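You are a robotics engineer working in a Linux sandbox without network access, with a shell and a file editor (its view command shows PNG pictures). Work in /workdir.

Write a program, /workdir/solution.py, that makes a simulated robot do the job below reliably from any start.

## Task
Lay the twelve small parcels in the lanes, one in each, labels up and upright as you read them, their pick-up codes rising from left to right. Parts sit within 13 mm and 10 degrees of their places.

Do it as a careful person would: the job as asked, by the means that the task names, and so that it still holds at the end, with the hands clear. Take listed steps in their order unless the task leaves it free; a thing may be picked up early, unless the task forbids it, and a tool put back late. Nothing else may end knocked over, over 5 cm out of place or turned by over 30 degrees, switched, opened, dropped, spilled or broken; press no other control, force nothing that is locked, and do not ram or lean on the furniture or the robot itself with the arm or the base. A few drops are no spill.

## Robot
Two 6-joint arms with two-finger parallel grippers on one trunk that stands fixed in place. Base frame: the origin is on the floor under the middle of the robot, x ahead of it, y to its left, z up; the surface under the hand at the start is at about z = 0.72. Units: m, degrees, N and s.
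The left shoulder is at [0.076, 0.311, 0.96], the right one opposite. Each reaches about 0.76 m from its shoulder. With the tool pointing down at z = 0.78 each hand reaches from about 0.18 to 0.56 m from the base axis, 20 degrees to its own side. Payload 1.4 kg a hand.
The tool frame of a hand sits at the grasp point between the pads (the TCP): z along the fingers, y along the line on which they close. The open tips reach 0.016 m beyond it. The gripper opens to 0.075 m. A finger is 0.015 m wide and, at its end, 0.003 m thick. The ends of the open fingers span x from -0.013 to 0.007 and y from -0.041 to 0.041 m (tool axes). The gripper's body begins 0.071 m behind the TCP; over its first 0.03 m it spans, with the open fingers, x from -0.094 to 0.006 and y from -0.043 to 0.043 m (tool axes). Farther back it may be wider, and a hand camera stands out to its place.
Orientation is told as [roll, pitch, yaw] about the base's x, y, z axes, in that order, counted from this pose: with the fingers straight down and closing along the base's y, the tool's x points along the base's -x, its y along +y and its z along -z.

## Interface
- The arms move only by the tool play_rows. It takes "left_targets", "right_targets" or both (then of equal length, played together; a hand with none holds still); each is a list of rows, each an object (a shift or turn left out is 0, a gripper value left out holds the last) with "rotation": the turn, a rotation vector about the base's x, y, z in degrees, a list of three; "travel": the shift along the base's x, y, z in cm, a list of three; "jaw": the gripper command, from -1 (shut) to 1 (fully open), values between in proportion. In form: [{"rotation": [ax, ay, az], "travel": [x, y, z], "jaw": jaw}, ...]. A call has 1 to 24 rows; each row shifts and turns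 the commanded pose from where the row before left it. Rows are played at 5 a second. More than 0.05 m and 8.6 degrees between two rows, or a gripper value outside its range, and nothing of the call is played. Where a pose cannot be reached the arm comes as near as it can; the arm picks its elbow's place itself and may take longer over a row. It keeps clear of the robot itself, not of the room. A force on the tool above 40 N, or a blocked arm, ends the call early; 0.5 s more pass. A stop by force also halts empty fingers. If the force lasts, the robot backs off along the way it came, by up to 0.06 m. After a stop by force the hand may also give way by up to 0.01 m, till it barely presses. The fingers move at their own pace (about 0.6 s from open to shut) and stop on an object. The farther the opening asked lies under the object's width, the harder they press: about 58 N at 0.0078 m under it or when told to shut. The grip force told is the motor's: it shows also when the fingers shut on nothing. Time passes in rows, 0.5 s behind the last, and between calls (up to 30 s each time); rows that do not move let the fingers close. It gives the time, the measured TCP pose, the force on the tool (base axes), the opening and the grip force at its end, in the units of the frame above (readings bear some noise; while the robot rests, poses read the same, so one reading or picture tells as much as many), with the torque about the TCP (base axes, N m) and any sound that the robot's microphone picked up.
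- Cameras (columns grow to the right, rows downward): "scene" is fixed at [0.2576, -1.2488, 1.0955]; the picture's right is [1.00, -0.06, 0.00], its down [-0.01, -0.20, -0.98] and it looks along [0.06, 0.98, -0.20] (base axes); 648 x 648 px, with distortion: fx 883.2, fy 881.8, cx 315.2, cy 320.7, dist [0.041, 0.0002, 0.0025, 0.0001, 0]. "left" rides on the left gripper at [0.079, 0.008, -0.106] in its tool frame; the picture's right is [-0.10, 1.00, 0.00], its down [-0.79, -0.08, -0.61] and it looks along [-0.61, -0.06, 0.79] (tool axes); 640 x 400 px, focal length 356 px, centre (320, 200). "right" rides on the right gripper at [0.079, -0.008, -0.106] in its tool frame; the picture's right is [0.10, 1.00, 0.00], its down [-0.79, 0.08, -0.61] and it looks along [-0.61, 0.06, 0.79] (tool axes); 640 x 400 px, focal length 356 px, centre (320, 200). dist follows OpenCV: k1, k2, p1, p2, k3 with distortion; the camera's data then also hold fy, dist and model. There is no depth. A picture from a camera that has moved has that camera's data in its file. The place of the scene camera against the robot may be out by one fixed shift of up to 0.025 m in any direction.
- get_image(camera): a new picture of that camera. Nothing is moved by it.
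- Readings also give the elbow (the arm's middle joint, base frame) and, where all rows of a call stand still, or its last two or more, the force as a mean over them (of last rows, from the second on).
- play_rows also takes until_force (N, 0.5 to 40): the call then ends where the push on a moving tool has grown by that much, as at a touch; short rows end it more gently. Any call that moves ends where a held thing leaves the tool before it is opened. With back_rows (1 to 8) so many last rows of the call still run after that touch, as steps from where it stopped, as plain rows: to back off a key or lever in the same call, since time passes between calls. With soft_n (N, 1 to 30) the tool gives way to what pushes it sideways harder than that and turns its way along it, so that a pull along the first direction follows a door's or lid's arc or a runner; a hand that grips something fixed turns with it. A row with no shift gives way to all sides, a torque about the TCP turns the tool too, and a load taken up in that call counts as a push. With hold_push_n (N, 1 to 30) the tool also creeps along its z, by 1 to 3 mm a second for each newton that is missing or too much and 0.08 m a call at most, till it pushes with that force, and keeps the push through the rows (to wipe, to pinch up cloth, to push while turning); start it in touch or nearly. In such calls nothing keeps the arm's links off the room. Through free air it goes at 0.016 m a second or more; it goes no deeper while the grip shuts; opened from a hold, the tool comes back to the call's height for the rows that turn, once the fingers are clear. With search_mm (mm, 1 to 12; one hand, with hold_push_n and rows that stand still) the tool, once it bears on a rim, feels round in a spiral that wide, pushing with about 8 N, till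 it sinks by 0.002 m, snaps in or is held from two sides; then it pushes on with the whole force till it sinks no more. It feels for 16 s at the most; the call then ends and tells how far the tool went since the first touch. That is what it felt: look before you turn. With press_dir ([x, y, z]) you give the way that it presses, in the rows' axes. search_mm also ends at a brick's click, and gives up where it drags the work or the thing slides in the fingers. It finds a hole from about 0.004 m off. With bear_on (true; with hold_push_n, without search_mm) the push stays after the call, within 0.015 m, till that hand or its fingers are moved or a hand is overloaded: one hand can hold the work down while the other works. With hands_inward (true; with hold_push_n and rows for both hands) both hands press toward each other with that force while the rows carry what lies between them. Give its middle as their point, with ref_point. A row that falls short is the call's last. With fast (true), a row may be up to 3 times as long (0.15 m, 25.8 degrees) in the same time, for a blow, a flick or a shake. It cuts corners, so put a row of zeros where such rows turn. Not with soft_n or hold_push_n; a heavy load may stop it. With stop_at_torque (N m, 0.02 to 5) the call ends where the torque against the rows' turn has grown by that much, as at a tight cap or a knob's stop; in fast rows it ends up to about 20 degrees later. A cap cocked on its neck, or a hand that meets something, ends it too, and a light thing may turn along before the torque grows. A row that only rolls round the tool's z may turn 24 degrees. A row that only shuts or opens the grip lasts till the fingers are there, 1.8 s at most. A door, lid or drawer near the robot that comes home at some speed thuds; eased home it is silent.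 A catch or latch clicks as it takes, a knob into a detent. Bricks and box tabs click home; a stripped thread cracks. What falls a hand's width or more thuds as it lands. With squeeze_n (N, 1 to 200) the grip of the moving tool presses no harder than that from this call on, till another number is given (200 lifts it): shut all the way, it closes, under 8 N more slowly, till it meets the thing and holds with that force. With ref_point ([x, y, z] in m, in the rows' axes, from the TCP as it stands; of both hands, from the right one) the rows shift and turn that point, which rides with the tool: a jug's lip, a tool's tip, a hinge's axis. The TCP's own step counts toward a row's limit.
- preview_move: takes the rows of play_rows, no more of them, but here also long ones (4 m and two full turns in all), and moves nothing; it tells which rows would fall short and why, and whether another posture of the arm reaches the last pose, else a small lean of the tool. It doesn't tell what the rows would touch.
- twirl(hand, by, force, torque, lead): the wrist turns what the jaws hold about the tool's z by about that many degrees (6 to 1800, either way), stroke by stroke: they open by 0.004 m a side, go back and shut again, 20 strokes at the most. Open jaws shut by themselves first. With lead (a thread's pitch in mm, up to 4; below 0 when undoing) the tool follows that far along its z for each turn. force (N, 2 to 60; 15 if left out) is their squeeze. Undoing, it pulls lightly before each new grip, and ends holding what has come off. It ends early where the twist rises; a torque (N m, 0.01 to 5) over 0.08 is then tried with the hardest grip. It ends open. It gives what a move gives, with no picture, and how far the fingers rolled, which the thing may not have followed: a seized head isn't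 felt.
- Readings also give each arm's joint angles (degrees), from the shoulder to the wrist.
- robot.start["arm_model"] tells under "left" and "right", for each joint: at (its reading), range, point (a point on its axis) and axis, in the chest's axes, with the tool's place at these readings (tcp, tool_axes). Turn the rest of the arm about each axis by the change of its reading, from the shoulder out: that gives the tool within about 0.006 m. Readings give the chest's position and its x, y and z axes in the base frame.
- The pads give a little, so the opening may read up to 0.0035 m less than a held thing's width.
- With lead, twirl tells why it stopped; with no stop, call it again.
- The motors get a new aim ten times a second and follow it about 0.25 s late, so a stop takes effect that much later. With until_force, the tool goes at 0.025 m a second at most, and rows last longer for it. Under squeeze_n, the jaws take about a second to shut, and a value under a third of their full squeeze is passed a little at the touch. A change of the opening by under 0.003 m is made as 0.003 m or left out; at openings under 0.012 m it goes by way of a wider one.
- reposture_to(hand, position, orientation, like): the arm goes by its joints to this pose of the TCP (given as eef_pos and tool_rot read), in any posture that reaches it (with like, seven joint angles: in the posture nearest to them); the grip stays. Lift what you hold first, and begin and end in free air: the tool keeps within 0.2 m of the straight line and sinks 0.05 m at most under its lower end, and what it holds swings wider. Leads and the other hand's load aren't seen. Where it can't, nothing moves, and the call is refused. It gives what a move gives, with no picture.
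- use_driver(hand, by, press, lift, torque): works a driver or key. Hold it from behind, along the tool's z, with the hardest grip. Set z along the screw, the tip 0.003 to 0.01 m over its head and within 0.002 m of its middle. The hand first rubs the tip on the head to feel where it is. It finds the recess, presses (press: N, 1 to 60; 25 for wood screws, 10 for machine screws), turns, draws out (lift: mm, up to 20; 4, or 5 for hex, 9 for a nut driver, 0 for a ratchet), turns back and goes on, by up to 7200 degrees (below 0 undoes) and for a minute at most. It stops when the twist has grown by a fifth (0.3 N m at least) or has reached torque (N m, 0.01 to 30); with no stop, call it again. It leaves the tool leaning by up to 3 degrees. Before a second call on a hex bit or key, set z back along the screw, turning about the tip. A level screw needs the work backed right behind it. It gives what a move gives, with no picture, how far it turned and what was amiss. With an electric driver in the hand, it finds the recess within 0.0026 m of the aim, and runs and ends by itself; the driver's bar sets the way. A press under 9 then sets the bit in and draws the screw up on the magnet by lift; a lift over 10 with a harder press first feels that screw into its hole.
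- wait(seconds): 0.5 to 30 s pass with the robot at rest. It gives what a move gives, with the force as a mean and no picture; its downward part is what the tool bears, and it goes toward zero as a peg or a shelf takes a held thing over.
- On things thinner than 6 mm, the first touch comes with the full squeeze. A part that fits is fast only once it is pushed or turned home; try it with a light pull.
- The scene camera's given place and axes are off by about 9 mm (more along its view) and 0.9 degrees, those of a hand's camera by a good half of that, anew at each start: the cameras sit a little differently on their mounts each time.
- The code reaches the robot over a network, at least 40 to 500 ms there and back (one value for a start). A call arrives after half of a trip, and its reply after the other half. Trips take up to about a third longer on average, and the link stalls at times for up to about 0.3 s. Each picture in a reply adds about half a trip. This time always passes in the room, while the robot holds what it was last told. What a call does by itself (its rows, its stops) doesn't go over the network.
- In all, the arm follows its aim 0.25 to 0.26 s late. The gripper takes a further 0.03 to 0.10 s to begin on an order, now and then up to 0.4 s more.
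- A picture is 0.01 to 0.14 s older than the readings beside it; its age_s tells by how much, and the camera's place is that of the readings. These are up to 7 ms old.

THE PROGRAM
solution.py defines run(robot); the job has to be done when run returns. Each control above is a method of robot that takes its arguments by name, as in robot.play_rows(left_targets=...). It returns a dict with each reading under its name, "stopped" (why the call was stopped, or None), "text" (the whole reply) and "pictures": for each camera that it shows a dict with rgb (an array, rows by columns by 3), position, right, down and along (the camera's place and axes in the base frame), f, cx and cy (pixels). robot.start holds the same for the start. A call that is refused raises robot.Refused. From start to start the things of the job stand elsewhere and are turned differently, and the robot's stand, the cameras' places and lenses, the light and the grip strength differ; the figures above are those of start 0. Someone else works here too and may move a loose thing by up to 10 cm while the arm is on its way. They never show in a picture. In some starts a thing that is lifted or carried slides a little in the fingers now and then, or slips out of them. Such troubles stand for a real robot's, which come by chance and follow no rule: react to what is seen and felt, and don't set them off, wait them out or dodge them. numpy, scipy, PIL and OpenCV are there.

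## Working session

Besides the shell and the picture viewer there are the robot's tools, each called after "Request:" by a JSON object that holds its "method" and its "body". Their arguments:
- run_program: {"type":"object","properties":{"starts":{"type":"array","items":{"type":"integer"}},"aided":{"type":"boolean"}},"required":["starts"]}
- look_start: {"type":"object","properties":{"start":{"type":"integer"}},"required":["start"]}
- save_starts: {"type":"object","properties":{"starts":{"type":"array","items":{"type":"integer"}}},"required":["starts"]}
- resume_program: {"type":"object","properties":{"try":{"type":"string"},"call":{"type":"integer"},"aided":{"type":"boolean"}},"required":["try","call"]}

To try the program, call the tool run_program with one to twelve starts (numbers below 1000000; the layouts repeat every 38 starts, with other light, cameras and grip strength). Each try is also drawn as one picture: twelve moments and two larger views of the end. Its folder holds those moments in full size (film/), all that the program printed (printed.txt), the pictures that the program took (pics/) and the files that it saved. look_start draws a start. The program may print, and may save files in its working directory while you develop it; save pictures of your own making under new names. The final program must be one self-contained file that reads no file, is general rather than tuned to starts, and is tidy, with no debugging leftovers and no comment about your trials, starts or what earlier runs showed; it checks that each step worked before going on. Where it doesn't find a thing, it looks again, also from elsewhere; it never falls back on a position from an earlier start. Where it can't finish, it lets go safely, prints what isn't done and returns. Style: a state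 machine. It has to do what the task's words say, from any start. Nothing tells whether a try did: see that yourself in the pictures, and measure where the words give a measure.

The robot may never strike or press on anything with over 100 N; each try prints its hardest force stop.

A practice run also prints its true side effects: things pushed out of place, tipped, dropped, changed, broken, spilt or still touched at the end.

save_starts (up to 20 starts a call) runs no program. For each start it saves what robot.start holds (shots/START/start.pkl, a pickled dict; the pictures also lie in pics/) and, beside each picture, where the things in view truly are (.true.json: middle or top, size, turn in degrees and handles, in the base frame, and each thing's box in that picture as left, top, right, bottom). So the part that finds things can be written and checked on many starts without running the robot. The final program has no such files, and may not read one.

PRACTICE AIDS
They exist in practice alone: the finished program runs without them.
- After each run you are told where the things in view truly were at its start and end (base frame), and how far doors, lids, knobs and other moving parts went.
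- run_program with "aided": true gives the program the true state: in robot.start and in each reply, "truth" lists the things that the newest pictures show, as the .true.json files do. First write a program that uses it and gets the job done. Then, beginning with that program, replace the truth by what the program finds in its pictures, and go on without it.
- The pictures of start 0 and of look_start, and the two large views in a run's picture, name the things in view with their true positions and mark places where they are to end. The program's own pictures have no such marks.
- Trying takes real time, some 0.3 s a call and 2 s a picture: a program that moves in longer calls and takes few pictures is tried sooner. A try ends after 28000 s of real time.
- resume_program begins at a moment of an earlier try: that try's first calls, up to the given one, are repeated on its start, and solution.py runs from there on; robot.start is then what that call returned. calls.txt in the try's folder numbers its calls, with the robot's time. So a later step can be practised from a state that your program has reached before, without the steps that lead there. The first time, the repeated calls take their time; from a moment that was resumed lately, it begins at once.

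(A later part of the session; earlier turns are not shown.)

```bash
cd /workdir && wc -l src/*.py dev/*.py && cat src/10_geometry.py src/20_calibration.py
```

```text
   150 src/10_geometry.py
   329 src/20_calibration.py
   257 src/30_labels.py
   226 src/35_parcels.py
   121 src/40_space.py
   147 src/45_arms.py
   192 src/50_planner.py
   483 src/60_job.py
    78 dev/base.py
     6 dev/build.py
    55 dev/collect.py
    34 dev/debug.py
     6 dev/ed.py
    38 dev/errmodel.py
    28 dev/errmodel2.py
     7 dev/geom0.py
    25 dev/geom1.py
    27 dev/geom2.py
    24 dev/geom3.py
    43 dev/geom4.py
    20 dev/kin0.py
    75 dev/lib.py
    69 dev/sfm.py
     6 dev/show.py
    18 dev/t_cal.py
    22 dev/t_cover.py
    21 dev/t_cover2.py
    13 dev/t_cover3.py
    19 dev/t_dbg.py
    14 dev/t_find.py
     5 dev/t_fol.py
     5 dev/t_fol2.py
    16 dev/t_fol3.py
     8 dev/t_fol4.py
     8 dev/t_fol5.py
    13 dev/t_front.py
    36 dev/t_glyph.py
    23 dev/t_glyph2.py
    12 dev/t_lab.py
    26 dev/t_plan.py
    12 dev/t_spot.py
    11 dev/t_spots.py
    11 dev/t_sur.py
    16 dev/t_tip.py
    20 dev/t_tip2.py
     8 dev/t_x.py
    20 dev/t_z.py
    31 dev/truecam.py
  2834 total
import collections
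import contextlib
import enum
import functools
import itertools
import math
from dataclasses import dataclass

import cv2
import numpy as np
from scipy.spatial.transform import Rotation

# ----------------------------------------------------------------------------
# Geometry. Poses are 4 x 4 matrices; lengths are in metres, angles in degrees.
#
# Table frame:  origin on the table top under the middle of the rack, x away
#               from the robot, y to the left, z up.
# Hand frame:   at the grasp point; z up the fingers, y the closing line, the
#               camera on the -x side.
# Parcel frame: at its middle; z out of the labelled face, x to the head of
#               the writing.
# ----------------------------------------------------------------------------

SIDE = {"left": 1, "right": -1}
TABLE_HEIGHT = 0.72
TABLE_FRONT, TABLE_END, WALL = -0.2956, 0.549, 0.128

LANES = 12
LANE_PITCH = 0.072
LANE_FLOOR = 0.012
RACK_END = 0.438
RACK_FRONT, RACK_BACK = -0.094, 0.073
DIVIDER_TOP, DIVIDER_HALF = 0.020, 0.0036
SIGN_FOOT, SIGN_HEAD = (-0.0930, 0.0020), (-0.0730, 0.0170)  # x, z of the sloped strip
SIGN_RED = (-0.438, 0.307)                                   # y span of its red part


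def shift(x=0.0, y=0.0, z=0.0):
    pose = np.eye(4)
    pose[:3, 3] = x, y, z
    return pose


def turn(axis, degrees):
    i, j = {"x": (1, 2), "y": (2, 0), "z": (0, 1)}[axis]
    c, s = math.cos(math.radians(degrees)), math.sin(math.radians(degrees))
    pose = np.eye(4)
    pose[i, i], pose[i, j], pose[j, i], pose[j, j] = c, -s, s, c
    return pose


def nudge(six):
    """The pose of a shift and a rotation vector."""
    pose = shift(*six[:3])
    pose[:3, :3] = cv2.Rodrigues(np.radians(six[3:6]))[0]
    return pose


def inverse(pose):
    back = np.eye(4)
    back[:3, :3] = pose[:3, :3].T
    back[:3, 3] = -pose[:3, :3].T @ pose[:3, 3]
    return back


def apply(pose, points):
    """Points under one pose, or a list of points under each of many poses."""
    origin = pose[:3, 3] if pose.ndim == 2 else pose[..., None, :3, 3]
    return np.asarray(points) @ pose[..., :3, :3].swapaxes(-1, -2) + origin


def between(start, end):
    """The shift and the rotation vector from one pose to another, in their common frame."""
    twist = Rotation.from_matrix(end[:3, :3] @ start[:3, :3].T).as_rotvec(degrees=True)
    return np.r_[end[:3, 3] - start[:3, 3], twist]


def moved(pose, six):
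    """The counterpart of `between`."""
    out = nudge(six) @ pose
    out[:3, 3] = pose[:3, 3] + six[:3]
    return out


def relative(start, end):
    """The shift and the rotation vector from one pose to another, along the first one's axes."""
    return between(np.eye(4), inverse(start) @ end)


def apart(a, b):
    """The distance and the angle between two poses."""
    six = between(a, b)
    return np.linalg.norm(six[:3]), np.linalg.norm(six[3:])


def heading(pose):
    return math.degrees(math.atan2(pose[1, 0], pose[0, 0]))


def levelled(pose):
    return shift(*pose[:3, 3]) @ turn("z", heading(pose))


def other_hand(hand):
    return "left" if hand == "right" else "right"


def lane_y(lane):
    return ((LANES - 1) / 2 - lane) * LANE_PITCH


# ----------------------------------------------------------------------------
# Arm kinematics, in the frame of the arm's own shoulder
# ----------------------------------------------------------------------------

SHOULDER = {hand: shift(0.06, 0.3 * side, 0.96) for hand, side in SIDE.items()}
JOINT_LOW = np.array([-148.0, -88.0, 22.0, -88.0, -88.0, -118.0])
JOINT_HIGH = np.array([148.0, 118.0, 175.0, 88.0, 88.0, 118.0])
SHOULDER_OUT, UPPER_ARM, FOREARM, ELBOW_CRANK, WRIST = 0.02, 0.264, 0.245, 0.06, 0.074
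WRIST_IN_HAND = np.array([0.044, 0.0, 0.1663])


def forward(q):
    return (turn("z", q[0]) @ shift(x=SHOULDER_OUT) @ turn("y", q[1]) @ shift(z=UPPER_ARM)
            @ turn("y", q[2] - 90) @ shift(FOREARM, 0, ELBOW_CRANK) @ turn("y", q[3] - 90)
            @ shift(z=-WRIST) @ turn("x", q[4]) @ turn("z", q[5]) @ shift(*-WRIST_IN_HAND))


def joints_for(poses):
    """The joint angles for one pose of the hand or many; beyond its reach the arm is stretched."""
    x, y, z = np.moveaxis(poses[..., :3, :3] @ WRIST_IN_HAND + poses[..., :3, 3], -1, 0)
    swing = np.arctan2(y, x)
    cos, sin = np.cos(swing)[..., None], np.sin(swing)[..., None]
    ahead = cos * poses[..., 0, :3] + sin * poses[..., 1, :3]
    aside = cos * poses[..., 1, :3] - sin * poses[..., 0, :3]
    pitch = np.arctan2(ahead[..., 2], poses[..., 2, 2])
    out = np.hypot(x, y) - SHOULDER_OUT + WRIST * np.sin(pitch)
    up = z + WRIST * np.cos(pitch)
    forearm = math.hypot(FOREARM, ELBOW_CRANK)
    bend = np.arccos(np.clip((out ** 2 + up ** 2 - UPPER_ARM ** 2 - forearm ** 2)
                             / (2 * UPPER_ARM * forearm), -1, 1))
    lift = np.arctan2(out, up) - np.arctan2(forearm * np.sin(bend), UPPER_ARM + forearm * np.cos(bend))
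    elbow = bend + math.atan2(ELBOW_CRANK, FOREARM)
    return np.degrees(np.stack([swing, lift, elbow, pitch + math.pi - lift - elbow,
                                np.arcsin(np.clip(-aside[..., 2], -1, 1)),
                                np.arctan2(aside[..., 0], aside[..., 1])], axis=-1))


def joint_room(q):
    return np.minimum(q - JOINT_LOW, JOINT_HIGH - q).min(axis=-1)
# ----------------------------------------------------------------------------
# Pictures from the hand cameras
# ----------------------------------------------------------------------------

def camera_mount(side):
    along = np.array([0.609, -0.0598 * side, -0.7909])
    right = np.array([0.0975 * side, 0.9952, 0.0])
    mount = shift(-0.0798, 0.0078 * side, 0.1066)
    mount[:3, :3] = Rotation.from_matrix(np.c_[right, np.cross(along, right), along]).as_matrix()
    return mount


CAMERA_MOUNT = {hand: camera_mount(side) for hand, side in SIDE.items()}

# Corners of the left finger, y counted from its pad.
FINGER = np.array([[-0.007, 0.0, -0.016], [0.007, 0.0, -0.016], [-0.007, 0.003, -0.016],
                   [-0.007, 0.0, 0.070], [0.060, 0.0, 0.060], [0.094, 0.0, 0.070],
                   [-0.007, 0.028, 0.055], [0.060, 0.028, 0.060]])
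FINGERTIP = np.array([-0.005, 0.0017, -0.016])
GRIPPER_ROW = 318  # below this row a picture shows the gripper's body
UNSEEN = -9        # the pixel given for a point behind the camera


class View:
    """A picture and the true pose of the camera that took it."""

    def __init__(self, hand, picture, gap):
        self.hand, self.gap, self.rgb = hand, gap, picture["rgb"]
        self.lens = np.array([[picture["f"], 0, picture["cx"] - 0.5],
                              [0, picture["f"], picture["cy"] - 0.5], [0, 0, 1]])
        told = shift(*picture["position"])
        told[:3, :3] = Rotation.from_matrix(
            np.c_[picture["right"], picture["down"], picture["along"]]).as_matrix()
        self.joints = joints_for(inverse(SHOULDER[hand]) @ told @ inverse(CAMERA_MOUNT[hand]))
        self.slack = np.zeros(6)
        self.pose = self.colour = self.grey = None

    def place(self, calibration):
        self.pose = calibration.camera_pose(self)

    def hide_gripper(self, mount, margin, fingers=(1, -1)):
        """Prepares the colour and grey pictures, with NaN where the gripper is seen."""
        self.colour = self.rgb.astype(np.float32)
        self.colour[GRIPPER_ROW:] = np.nan
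        for side in fingers:
            corners = (FINGER + [0, self.gap / 2, 0]) * [1, side, 1]
            self.colour[self.silhouette(corners, mount, margin)] = np.nan
        self.grey = self.colour.mean(axis=2)

    def silhouette(self, corners, pose=None, margin=0):
        """The pixels that a convex body covers, and so many more round it."""
        covered, pixels = np.zeros(self.rgb.shape[:2], np.uint8), self.pixels(corners, pose)
        if (pixels != UNSEEN).all():
            outline = cv2.convexHull(pixels.astype(np.int32))
            cv2.fillConvexPoly(covered, outline, 1)
            cv2.polylines(covered, [outline], True, 1, 2 * margin)
        return covered > 0

    @property
    def eye(self):
        return self.pose[:3, 3]

    def pixels(self, points, pose=None):
        """Where points are seen; with `pose`, points of the frame in which the camera has it."""
        local = apply(inverse(self.pose if pose is None else pose), points) @ self.lens.T
        return np.where(local[..., 2:] > 0.02, local[..., :2] / np.maximum(local[..., 2:], 0.02), UNSEEN)

    def rays(self, pixels):
        return np.c_[pixels, np.ones(len(pixels))] @ np.linalg.inv(self.lens).T @ self.pose[:3, :3].T

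    def ground(self, height):
        """For each pixel, the x and the y at which its ray comes down to this height."""
        rays = self.rays(np.indices(self.rgb.shape[:2])[::-1].reshape(2, -1).T)
        points = self.eye + rays * (height - self.eye[2]) / np.minimum(rays[:, 2:], -1e-6)
        return points.T[:2].reshape(2, *self.rgb.shape[:2])

    def sample(self, image, points):
        """The values of one of this view's images at a two-dimensional array of points."""
        return cv2.remap(image, self.pixels(points).astype(np.float32), None, cv2.INTER_LINEAR,
                         borderValue=(np.nan,) * 3)

    def red(self):
        """1 where the red of the rack's strip is seen, 0 elsewhere, NaN on the gripper."""
        colour = cv2.GaussianBlur(self.colour, (3, 3), 0)
        share = (colour[..., 0] - colour[..., 1]) / (colour.sum(axis=2) + 20)
        return np.where(np.isnan(share), np.nan, share > 0.26).astype(np.float32)


# ----------------------------------------------------------------------------
# Calibration: the rack's known edges tell where the arms truly are
# ----------------------------------------------------------------------------

class Calibration:
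    """Maps between what the motors read and true poses in the table frame.

    Its values are the rack's x, y and turn before the robot and, for each arm,
    the shoulder's pose (6), five joint zeros, the sag of two wrist joints and
    the camera's seat on its mount (6).
    """

    ARM_GUESS = np.r_[np.zeros(4), -0.5, 0.0, 1.1, -0.5, np.zeros(3), -1.2, -0.8, np.zeros(6)]
    ARM_SPREAD = np.r_[[0.01] * 3, [1.5] * 3, 0.7, 0.7, 2.5, 2.5, 4.0, 0.5, 0.7,
                       0.004, 0.004, 0.006, [0.5] * 3]
    VIEW_SPREAD = np.r_[[0.0004] * 3, [0.08] * 3]

    def __init__(self, rack_x=0.0, rack_y=0.0):
        self.guess = np.r_[rack_x, rack_y, 0.0, self.ARM_GUESS, self.ARM_GUESS]
        self.spread = np.r_[0.05, 0.08, 3.0, self.ARM_SPREAD, self.ARM_SPREAD]
        self.adopt(self.guess.copy())

    def adopt(self, values):
        self.values = values
        self.arm = dict(zip(SIDE, values[3:].reshape(2, -1)))
        self.base = turn("z", -values[2]) @ shift(-values[0], -values[1], -TABLE_HEIGHT)
        self.shoulder = {hand: self.base @ SHOULDER[hand] @ nudge(self.arm[hand][:6]) for hand in SIDE}
        self.from_table = {hand: inverse(pose) for hand, pose in self.shoulder.items()}

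    def mount(self, hand):
        return moved(CAMERA_MOUNT[hand], self.arm[hand][13:])

    def joint_error(self, hand, q):
        arm, pitch = self.arm[hand], np.radians(q[..., 1:4].sum(axis=-1) - 180)
        error = np.zeros_like(q) + np.r_[0.0, arm[6:11]]
        error[..., 3] += arm[11] * np.sin(pitch)
        error[..., 4] += arm[12] * np.sin(np.radians(q[..., 4])) * np.cos(pitch)
        return error

    def hand_pose(self, hand, q):
        return self.shoulder[hand] @ forward(q + self.joint_error(hand, q))

    def camera_pose(self, view):
        return moved(self.hand_pose(view.hand, view.joints) @ self.mount(view.hand), view.slack)

    def joints(self, hand, pose):
        """The readings of the joints at which the hand truly has this pose."""
        q = joints_for(self.from_table[hand] @ pose)
        return q - self.joint_error(hand, q - self.joint_error(hand, q))

    def fit(self, views):
        """Fits all values to the views, from coarse to fine; tells whether they agree."""
        stages = [(strip_sides, 0.060, 12.0), (strip_sides, 0.020, 3.0), (strip_outline, 0.020, 3.0),
                  (rack_edges, 0.016, 2.0), (rack_edges, 0.006, 1.0), (rack_edges, 0.003, 0.6)]
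        tips = fingertips(views)
        for view in views:
            view.hide_gripper(self.mount(view.hand), 22)
            view.place(self)
        for finder, reach, scatter in stages:
            sightings = [finder(view, reach) for view in views]
            for softness in (6.0, 3.0, 1.5, 1.0, 1.0):
                misses = self.improve(views, sightings, tips, scatter * softness)
        return all(sum((abs(miss) < 1.0).sum() for view, miss in zip(views, misses)
                       if view.hand == hand) > 300 for hand in SIDE)

    def improve(self, views, sightings, tips, scatter):
        """One robust Gauss-Newton step; returns each view's misses in pixels."""
        count = len(self.values)
        spread = np.r_[self.spread, np.tile(self.VIEW_SPREAD, len(views))]
        offset = np.r_[self.values - self.guess, np.ravel([view.slack for view in views])]
        normal, gradient = np.eye(len(spread)), offset / spread
        slopes = self.slopes(lambda: [between(view.pose, self.camera_pose(view)) for view in views])
        misses = []
        for index, (view, (points, alongs, pixels)) in enumerate(zip(views, sightings)):
            rays = view.rays(pixels)
            rays *= view.lens[0, 0] / np.linalg.norm(rays, axis=1, keepdims=True)
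            planes = np.cross(points - view.eye, alongs)
            lengths = np.linalg.norm(planes, axis=1, keepdims=True)
            miss = (rays * planes / lengths).sum(axis=1)
            by_pose = np.c_[np.cross(rays, alongs), np.radians(np.cross(rays, planes))] / lengths
            slope = np.zeros((len(miss), len(spread)))
            slope[:, :count] = by_pose @ slopes[index]
            slope[:, count + 6 * index:count + 6 * index + 6] = by_pose * self.VIEW_SPREAD
            weight = 0.5 / scatter ** 2 / (1 + (miss / scatter) ** 2) ** 2
            normal += slope.T @ (slope * weight[:, None])
            gradient += slope.T @ (miss * weight)
            misses.append(miss)
        miss = self.tip_misses(tips)
        slope = self.slopes(lambda: self.tip_misses(tips) - miss)
        weight = 1 / (1 + (miss / scatter / 3) ** 2) ** 2
        normal[:count, :count] += slope.T @ (slope * weight[:, None])
        gradient[:count] += slope.T @ (miss * weight)
        step = -np.linalg.solve(normal, gradient) * spread
        self.adopt(self.values + step[:count])
        for view, slack in zip(views, step[count:].reshape(-1, 6)):
            view.slack += slack
            view.place(self)
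        return misses

    def slopes(self, change):
        """How a result changes when each value changes by its spread; values on the last axis."""
        values, columns = self.values, []
        for step in 1e-3 * np.diag(self.spread):
            self.adopt(values + step)
            columns.append(np.array(change()) / 1e-3)
        self.adopt(values)
        return np.stack(columns, axis=-1)

    def tip_misses(self, tips):
        return np.ravel([view.pixels(point, self.mount(view.hand)) - pixel
                         for view, point, pixel in tips])


def fingertips(views):
    """Finds the fingertips, which stay dark while the scene changes: (view, point, pixel) each."""
    tips = []
    for hand, wide in itertools.product(SIDE, (False, True)):
        alike = [view for view in views if view.hand == hand and (view.gap > 0.07) == wide]
        if len(alike) < 2:
            continue
        brightest = np.max([view.rgb[:220].mean(axis=2) for view in alike], axis=0)
        _, blobs = cv2.connectedComponents((brightest < 0.5 * np.median(brightest)).astype(np.uint8))
        pixels = []
        for blob in np.flatnonzero(np.bincount(blobs[-1])[1:] > 15) + 1:
            rows, columns = np.nonzero(blobs == blob)
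            pixels.append((columns[rows < rows[0] + 3].mean(), rows[0] - 0.5))
        if len(pixels) == 2:
            tips += [(alike[0], (FINGERTIP + [0, alike[0].gap / 2, 0]) * [1, side, 1], pixel)
                     for side, pixel in zip((-1, 1), sorted(pixels))]
    return tips


X_AXIS, Y_AXIS, Z_AXIS = np.eye(3)
SIGN_SLOPE = np.array([SIGN_HEAD[0] - SIGN_FOOT[0], 0, SIGN_HEAD[1] - SIGN_FOOT[1]])
SIGN_SLOPE /= np.linalg.norm(SIGN_SLOPE)
SCAN_STEP = 0.0005


def scan(view, image, points, along, across, reach):
    """Profiles of an image across an edge at the given points, and the offsets they cover."""
    offsets = np.arange(-round(reach / SCAN_STEP), round(reach / SCAN_STEP) + 1) * SCAN_STEP
    lines = points[:, None] + offsets[:, None] * across
    profiles = np.mean([view.sample(image, lines + aside * along)
                        for aside in (-0.002, -0.001, 0, 0.001, 0.002)], axis=0)
    return profiles, offsets


def sighting(view, points, along, across, offsets, found):
    """Points of an edge, its direction there and the pixels at which it was seen."""
    seen = view.pixels(points + offsets[:, None] * across)
    return points[found], np.tile(along, (found.sum(), 1)), seen[found]


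def together(parts):
    return tuple(np.concatenate(column) for column in zip(*parts))


def red_border(view, red, points, along, outward, reach, blank):
    """Where the red ends going outward, if a stretch without red is in view beyond."""
    profiles, offsets = scan(view, red, points, along, outward, reach + blank)
    last = profiles.shape[1] - 1 - np.argmax(profiles[:, ::-1] > 0.5, axis=1)
    beyond = last[:, None] + np.arange(1, round(blank / SCAN_STEP))
    padded = np.pad(profiles, ((0, 0), (0, beyond.shape[1] + 1)), constant_values=np.nan)
    found = ~np.isnan(np.take_along_axis(padded, beyond, axis=1)).any(axis=1)
    return sighting(view, points, along, outward, offsets[last], found)


def strip_line(x_z, ys):
    return np.c_[np.full(len(ys), x_z[0]), ys, np.full(len(ys), x_z[1])]


def strip_sides(view, reach):
    red, ys = view.red(), np.arange(SIGN_RED[0], SIGN_RED[1], 0.015)
    return together([
        red_border(view, red, strip_line(SIGN_FOOT, ys), Y_AXIS, -SIGN_SLOPE, reach, 0.006),
        red_border(view, red, strip_line(SIGN_HEAD, ys), Y_AXIS, SIGN_SLOPE, reach, 0.006)])


def strip_outline(view, reach):
    red, parts = view.red(), [strip_sides(view, reach)]
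    for y, outward in zip(SIGN_RED, (-Y_AXIS, Y_AXIS)):
        points = strip_line(SIGN_FOOT, [y]) + np.linspace(0.005, 0.020, 8)[:, None] * SIGN_SLOPE
        parts.append(red_border(view, red, points, SIGN_SLOPE, outward, 0.12, 0.035))
    return together(parts)


def brightness_edge(view, image, points, along, across, reach, half_width=None):
    """Finds a rise in brightness along `across`, or a bright bar of the given half width."""
    bar = round((half_width or 0) / SCAN_STEP)
    profiles, offsets = scan(view, image, points, along, across, reach + (bar + 5) * SCAN_STEP)
    level = np.log(profiles + 15)
    rise = sum(level[:, 4 + k:level.shape[1] - 4 + k] - level[:, 4 - k:level.shape[1] - 4 - k]
               for k in (1, 2, 3)) / 3
    if bar:
        up, down = np.maximum(rise[:, :-2 * bar], 0), np.maximum(-rise[:, 2 * bar:], 0)
        rise = np.sqrt(up * down)
    offsets = offsets[4 + bar:len(offsets) - 4 - bar]
    found = ~np.isnan(rise).any(axis=1)
    rise = np.nan_to_num(rise)
    peak = np.argmax(rise[:, 1:-1], axis=1) + 1
    before, top, after = (rise[np.arange(len(rise)), peak + k] for k in (-1, 0, 1))
    found &= (top > 0.025) & (top > before) & (top > after)
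    fine = (before - after) / np.minimum(2 * (before + after - 2 * top), -1e-6)
    return sighting(view, points, along, across, offsets[peak] + fine * SCAN_STEP, found)


def rack_edges(view, reach):
    green = np.ascontiguousarray(view.colour[..., 1])
    ys = np.arange(-RACK_END + 0.01, RACK_END, 0.015)
    bars = np.array([[x, lane_y(lane - 0.5), DIVIDER_TOP] for lane in range(LANES + 1)
                     for x in np.arange(-0.052, 0.05, 0.012)])
    bars = bars[abs(bars[:, 1] - view.eye[1]) < 0.8 * view.eye[2]]
    front = strip_line((TABLE_FRONT, 0), np.arange(-TABLE_END + 0.02, TABLE_END, 0.015))
    parts = [brightness_edge(view, green, front, Y_AXIS, X_AXIS, reach)]
    if len(bars):
        parts.append(brightness_edge(view, green, bars, X_AXIS, Y_AXIS, reach, DIVIDER_HALF))
    if reach > 0.004:
        return together(parts + [strip_outline(view, reach)])
    for x_z, outward in ((SIGN_FOOT, -SIGN_SLOPE), (SIGN_HEAD, SIGN_SLOPE)):
        parts.append(brightness_edge(view, green, strip_line(x_z, ys), Y_AXIS, outward, reach))
    return together(parts)


def locate_rack(views):
    """The rack's rough x and y before the robot from one view of each hand, or None."""
    strips = {}
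    for view in views:
        view.place(Calibration())
        view.hide_gripper(CAMERA_MOUNT[view.hand], 0)
        rays = view.rays(np.argwhere(view.red() > 0.5)[:, ::-1])
        rays = rays[rays[:, 2] < -0.3]
        points = view.eye + rays * ((SIGN_HEAD[1] / 2 - view.eye[2]) / rays[:, 2:])
        if len(points) < 300:
            return None
        nearest = np.percentile(points[:, 0], 10)
        strips[view.hand] = points[points[:, 0] < nearest + 0.09]
    x = np.mean([np.median(points[:, 0]) for points in strips.values()])
    ends = np.percentile(strips["left"][:, 1], 99.5) + np.percentile(strips["right"][:, 1], 0.5)
    return x - (SIGN_FOOT[0] + SIGN_HEAD[0]) / 2, (ends - sum(SIGN_RED)) / 2
```

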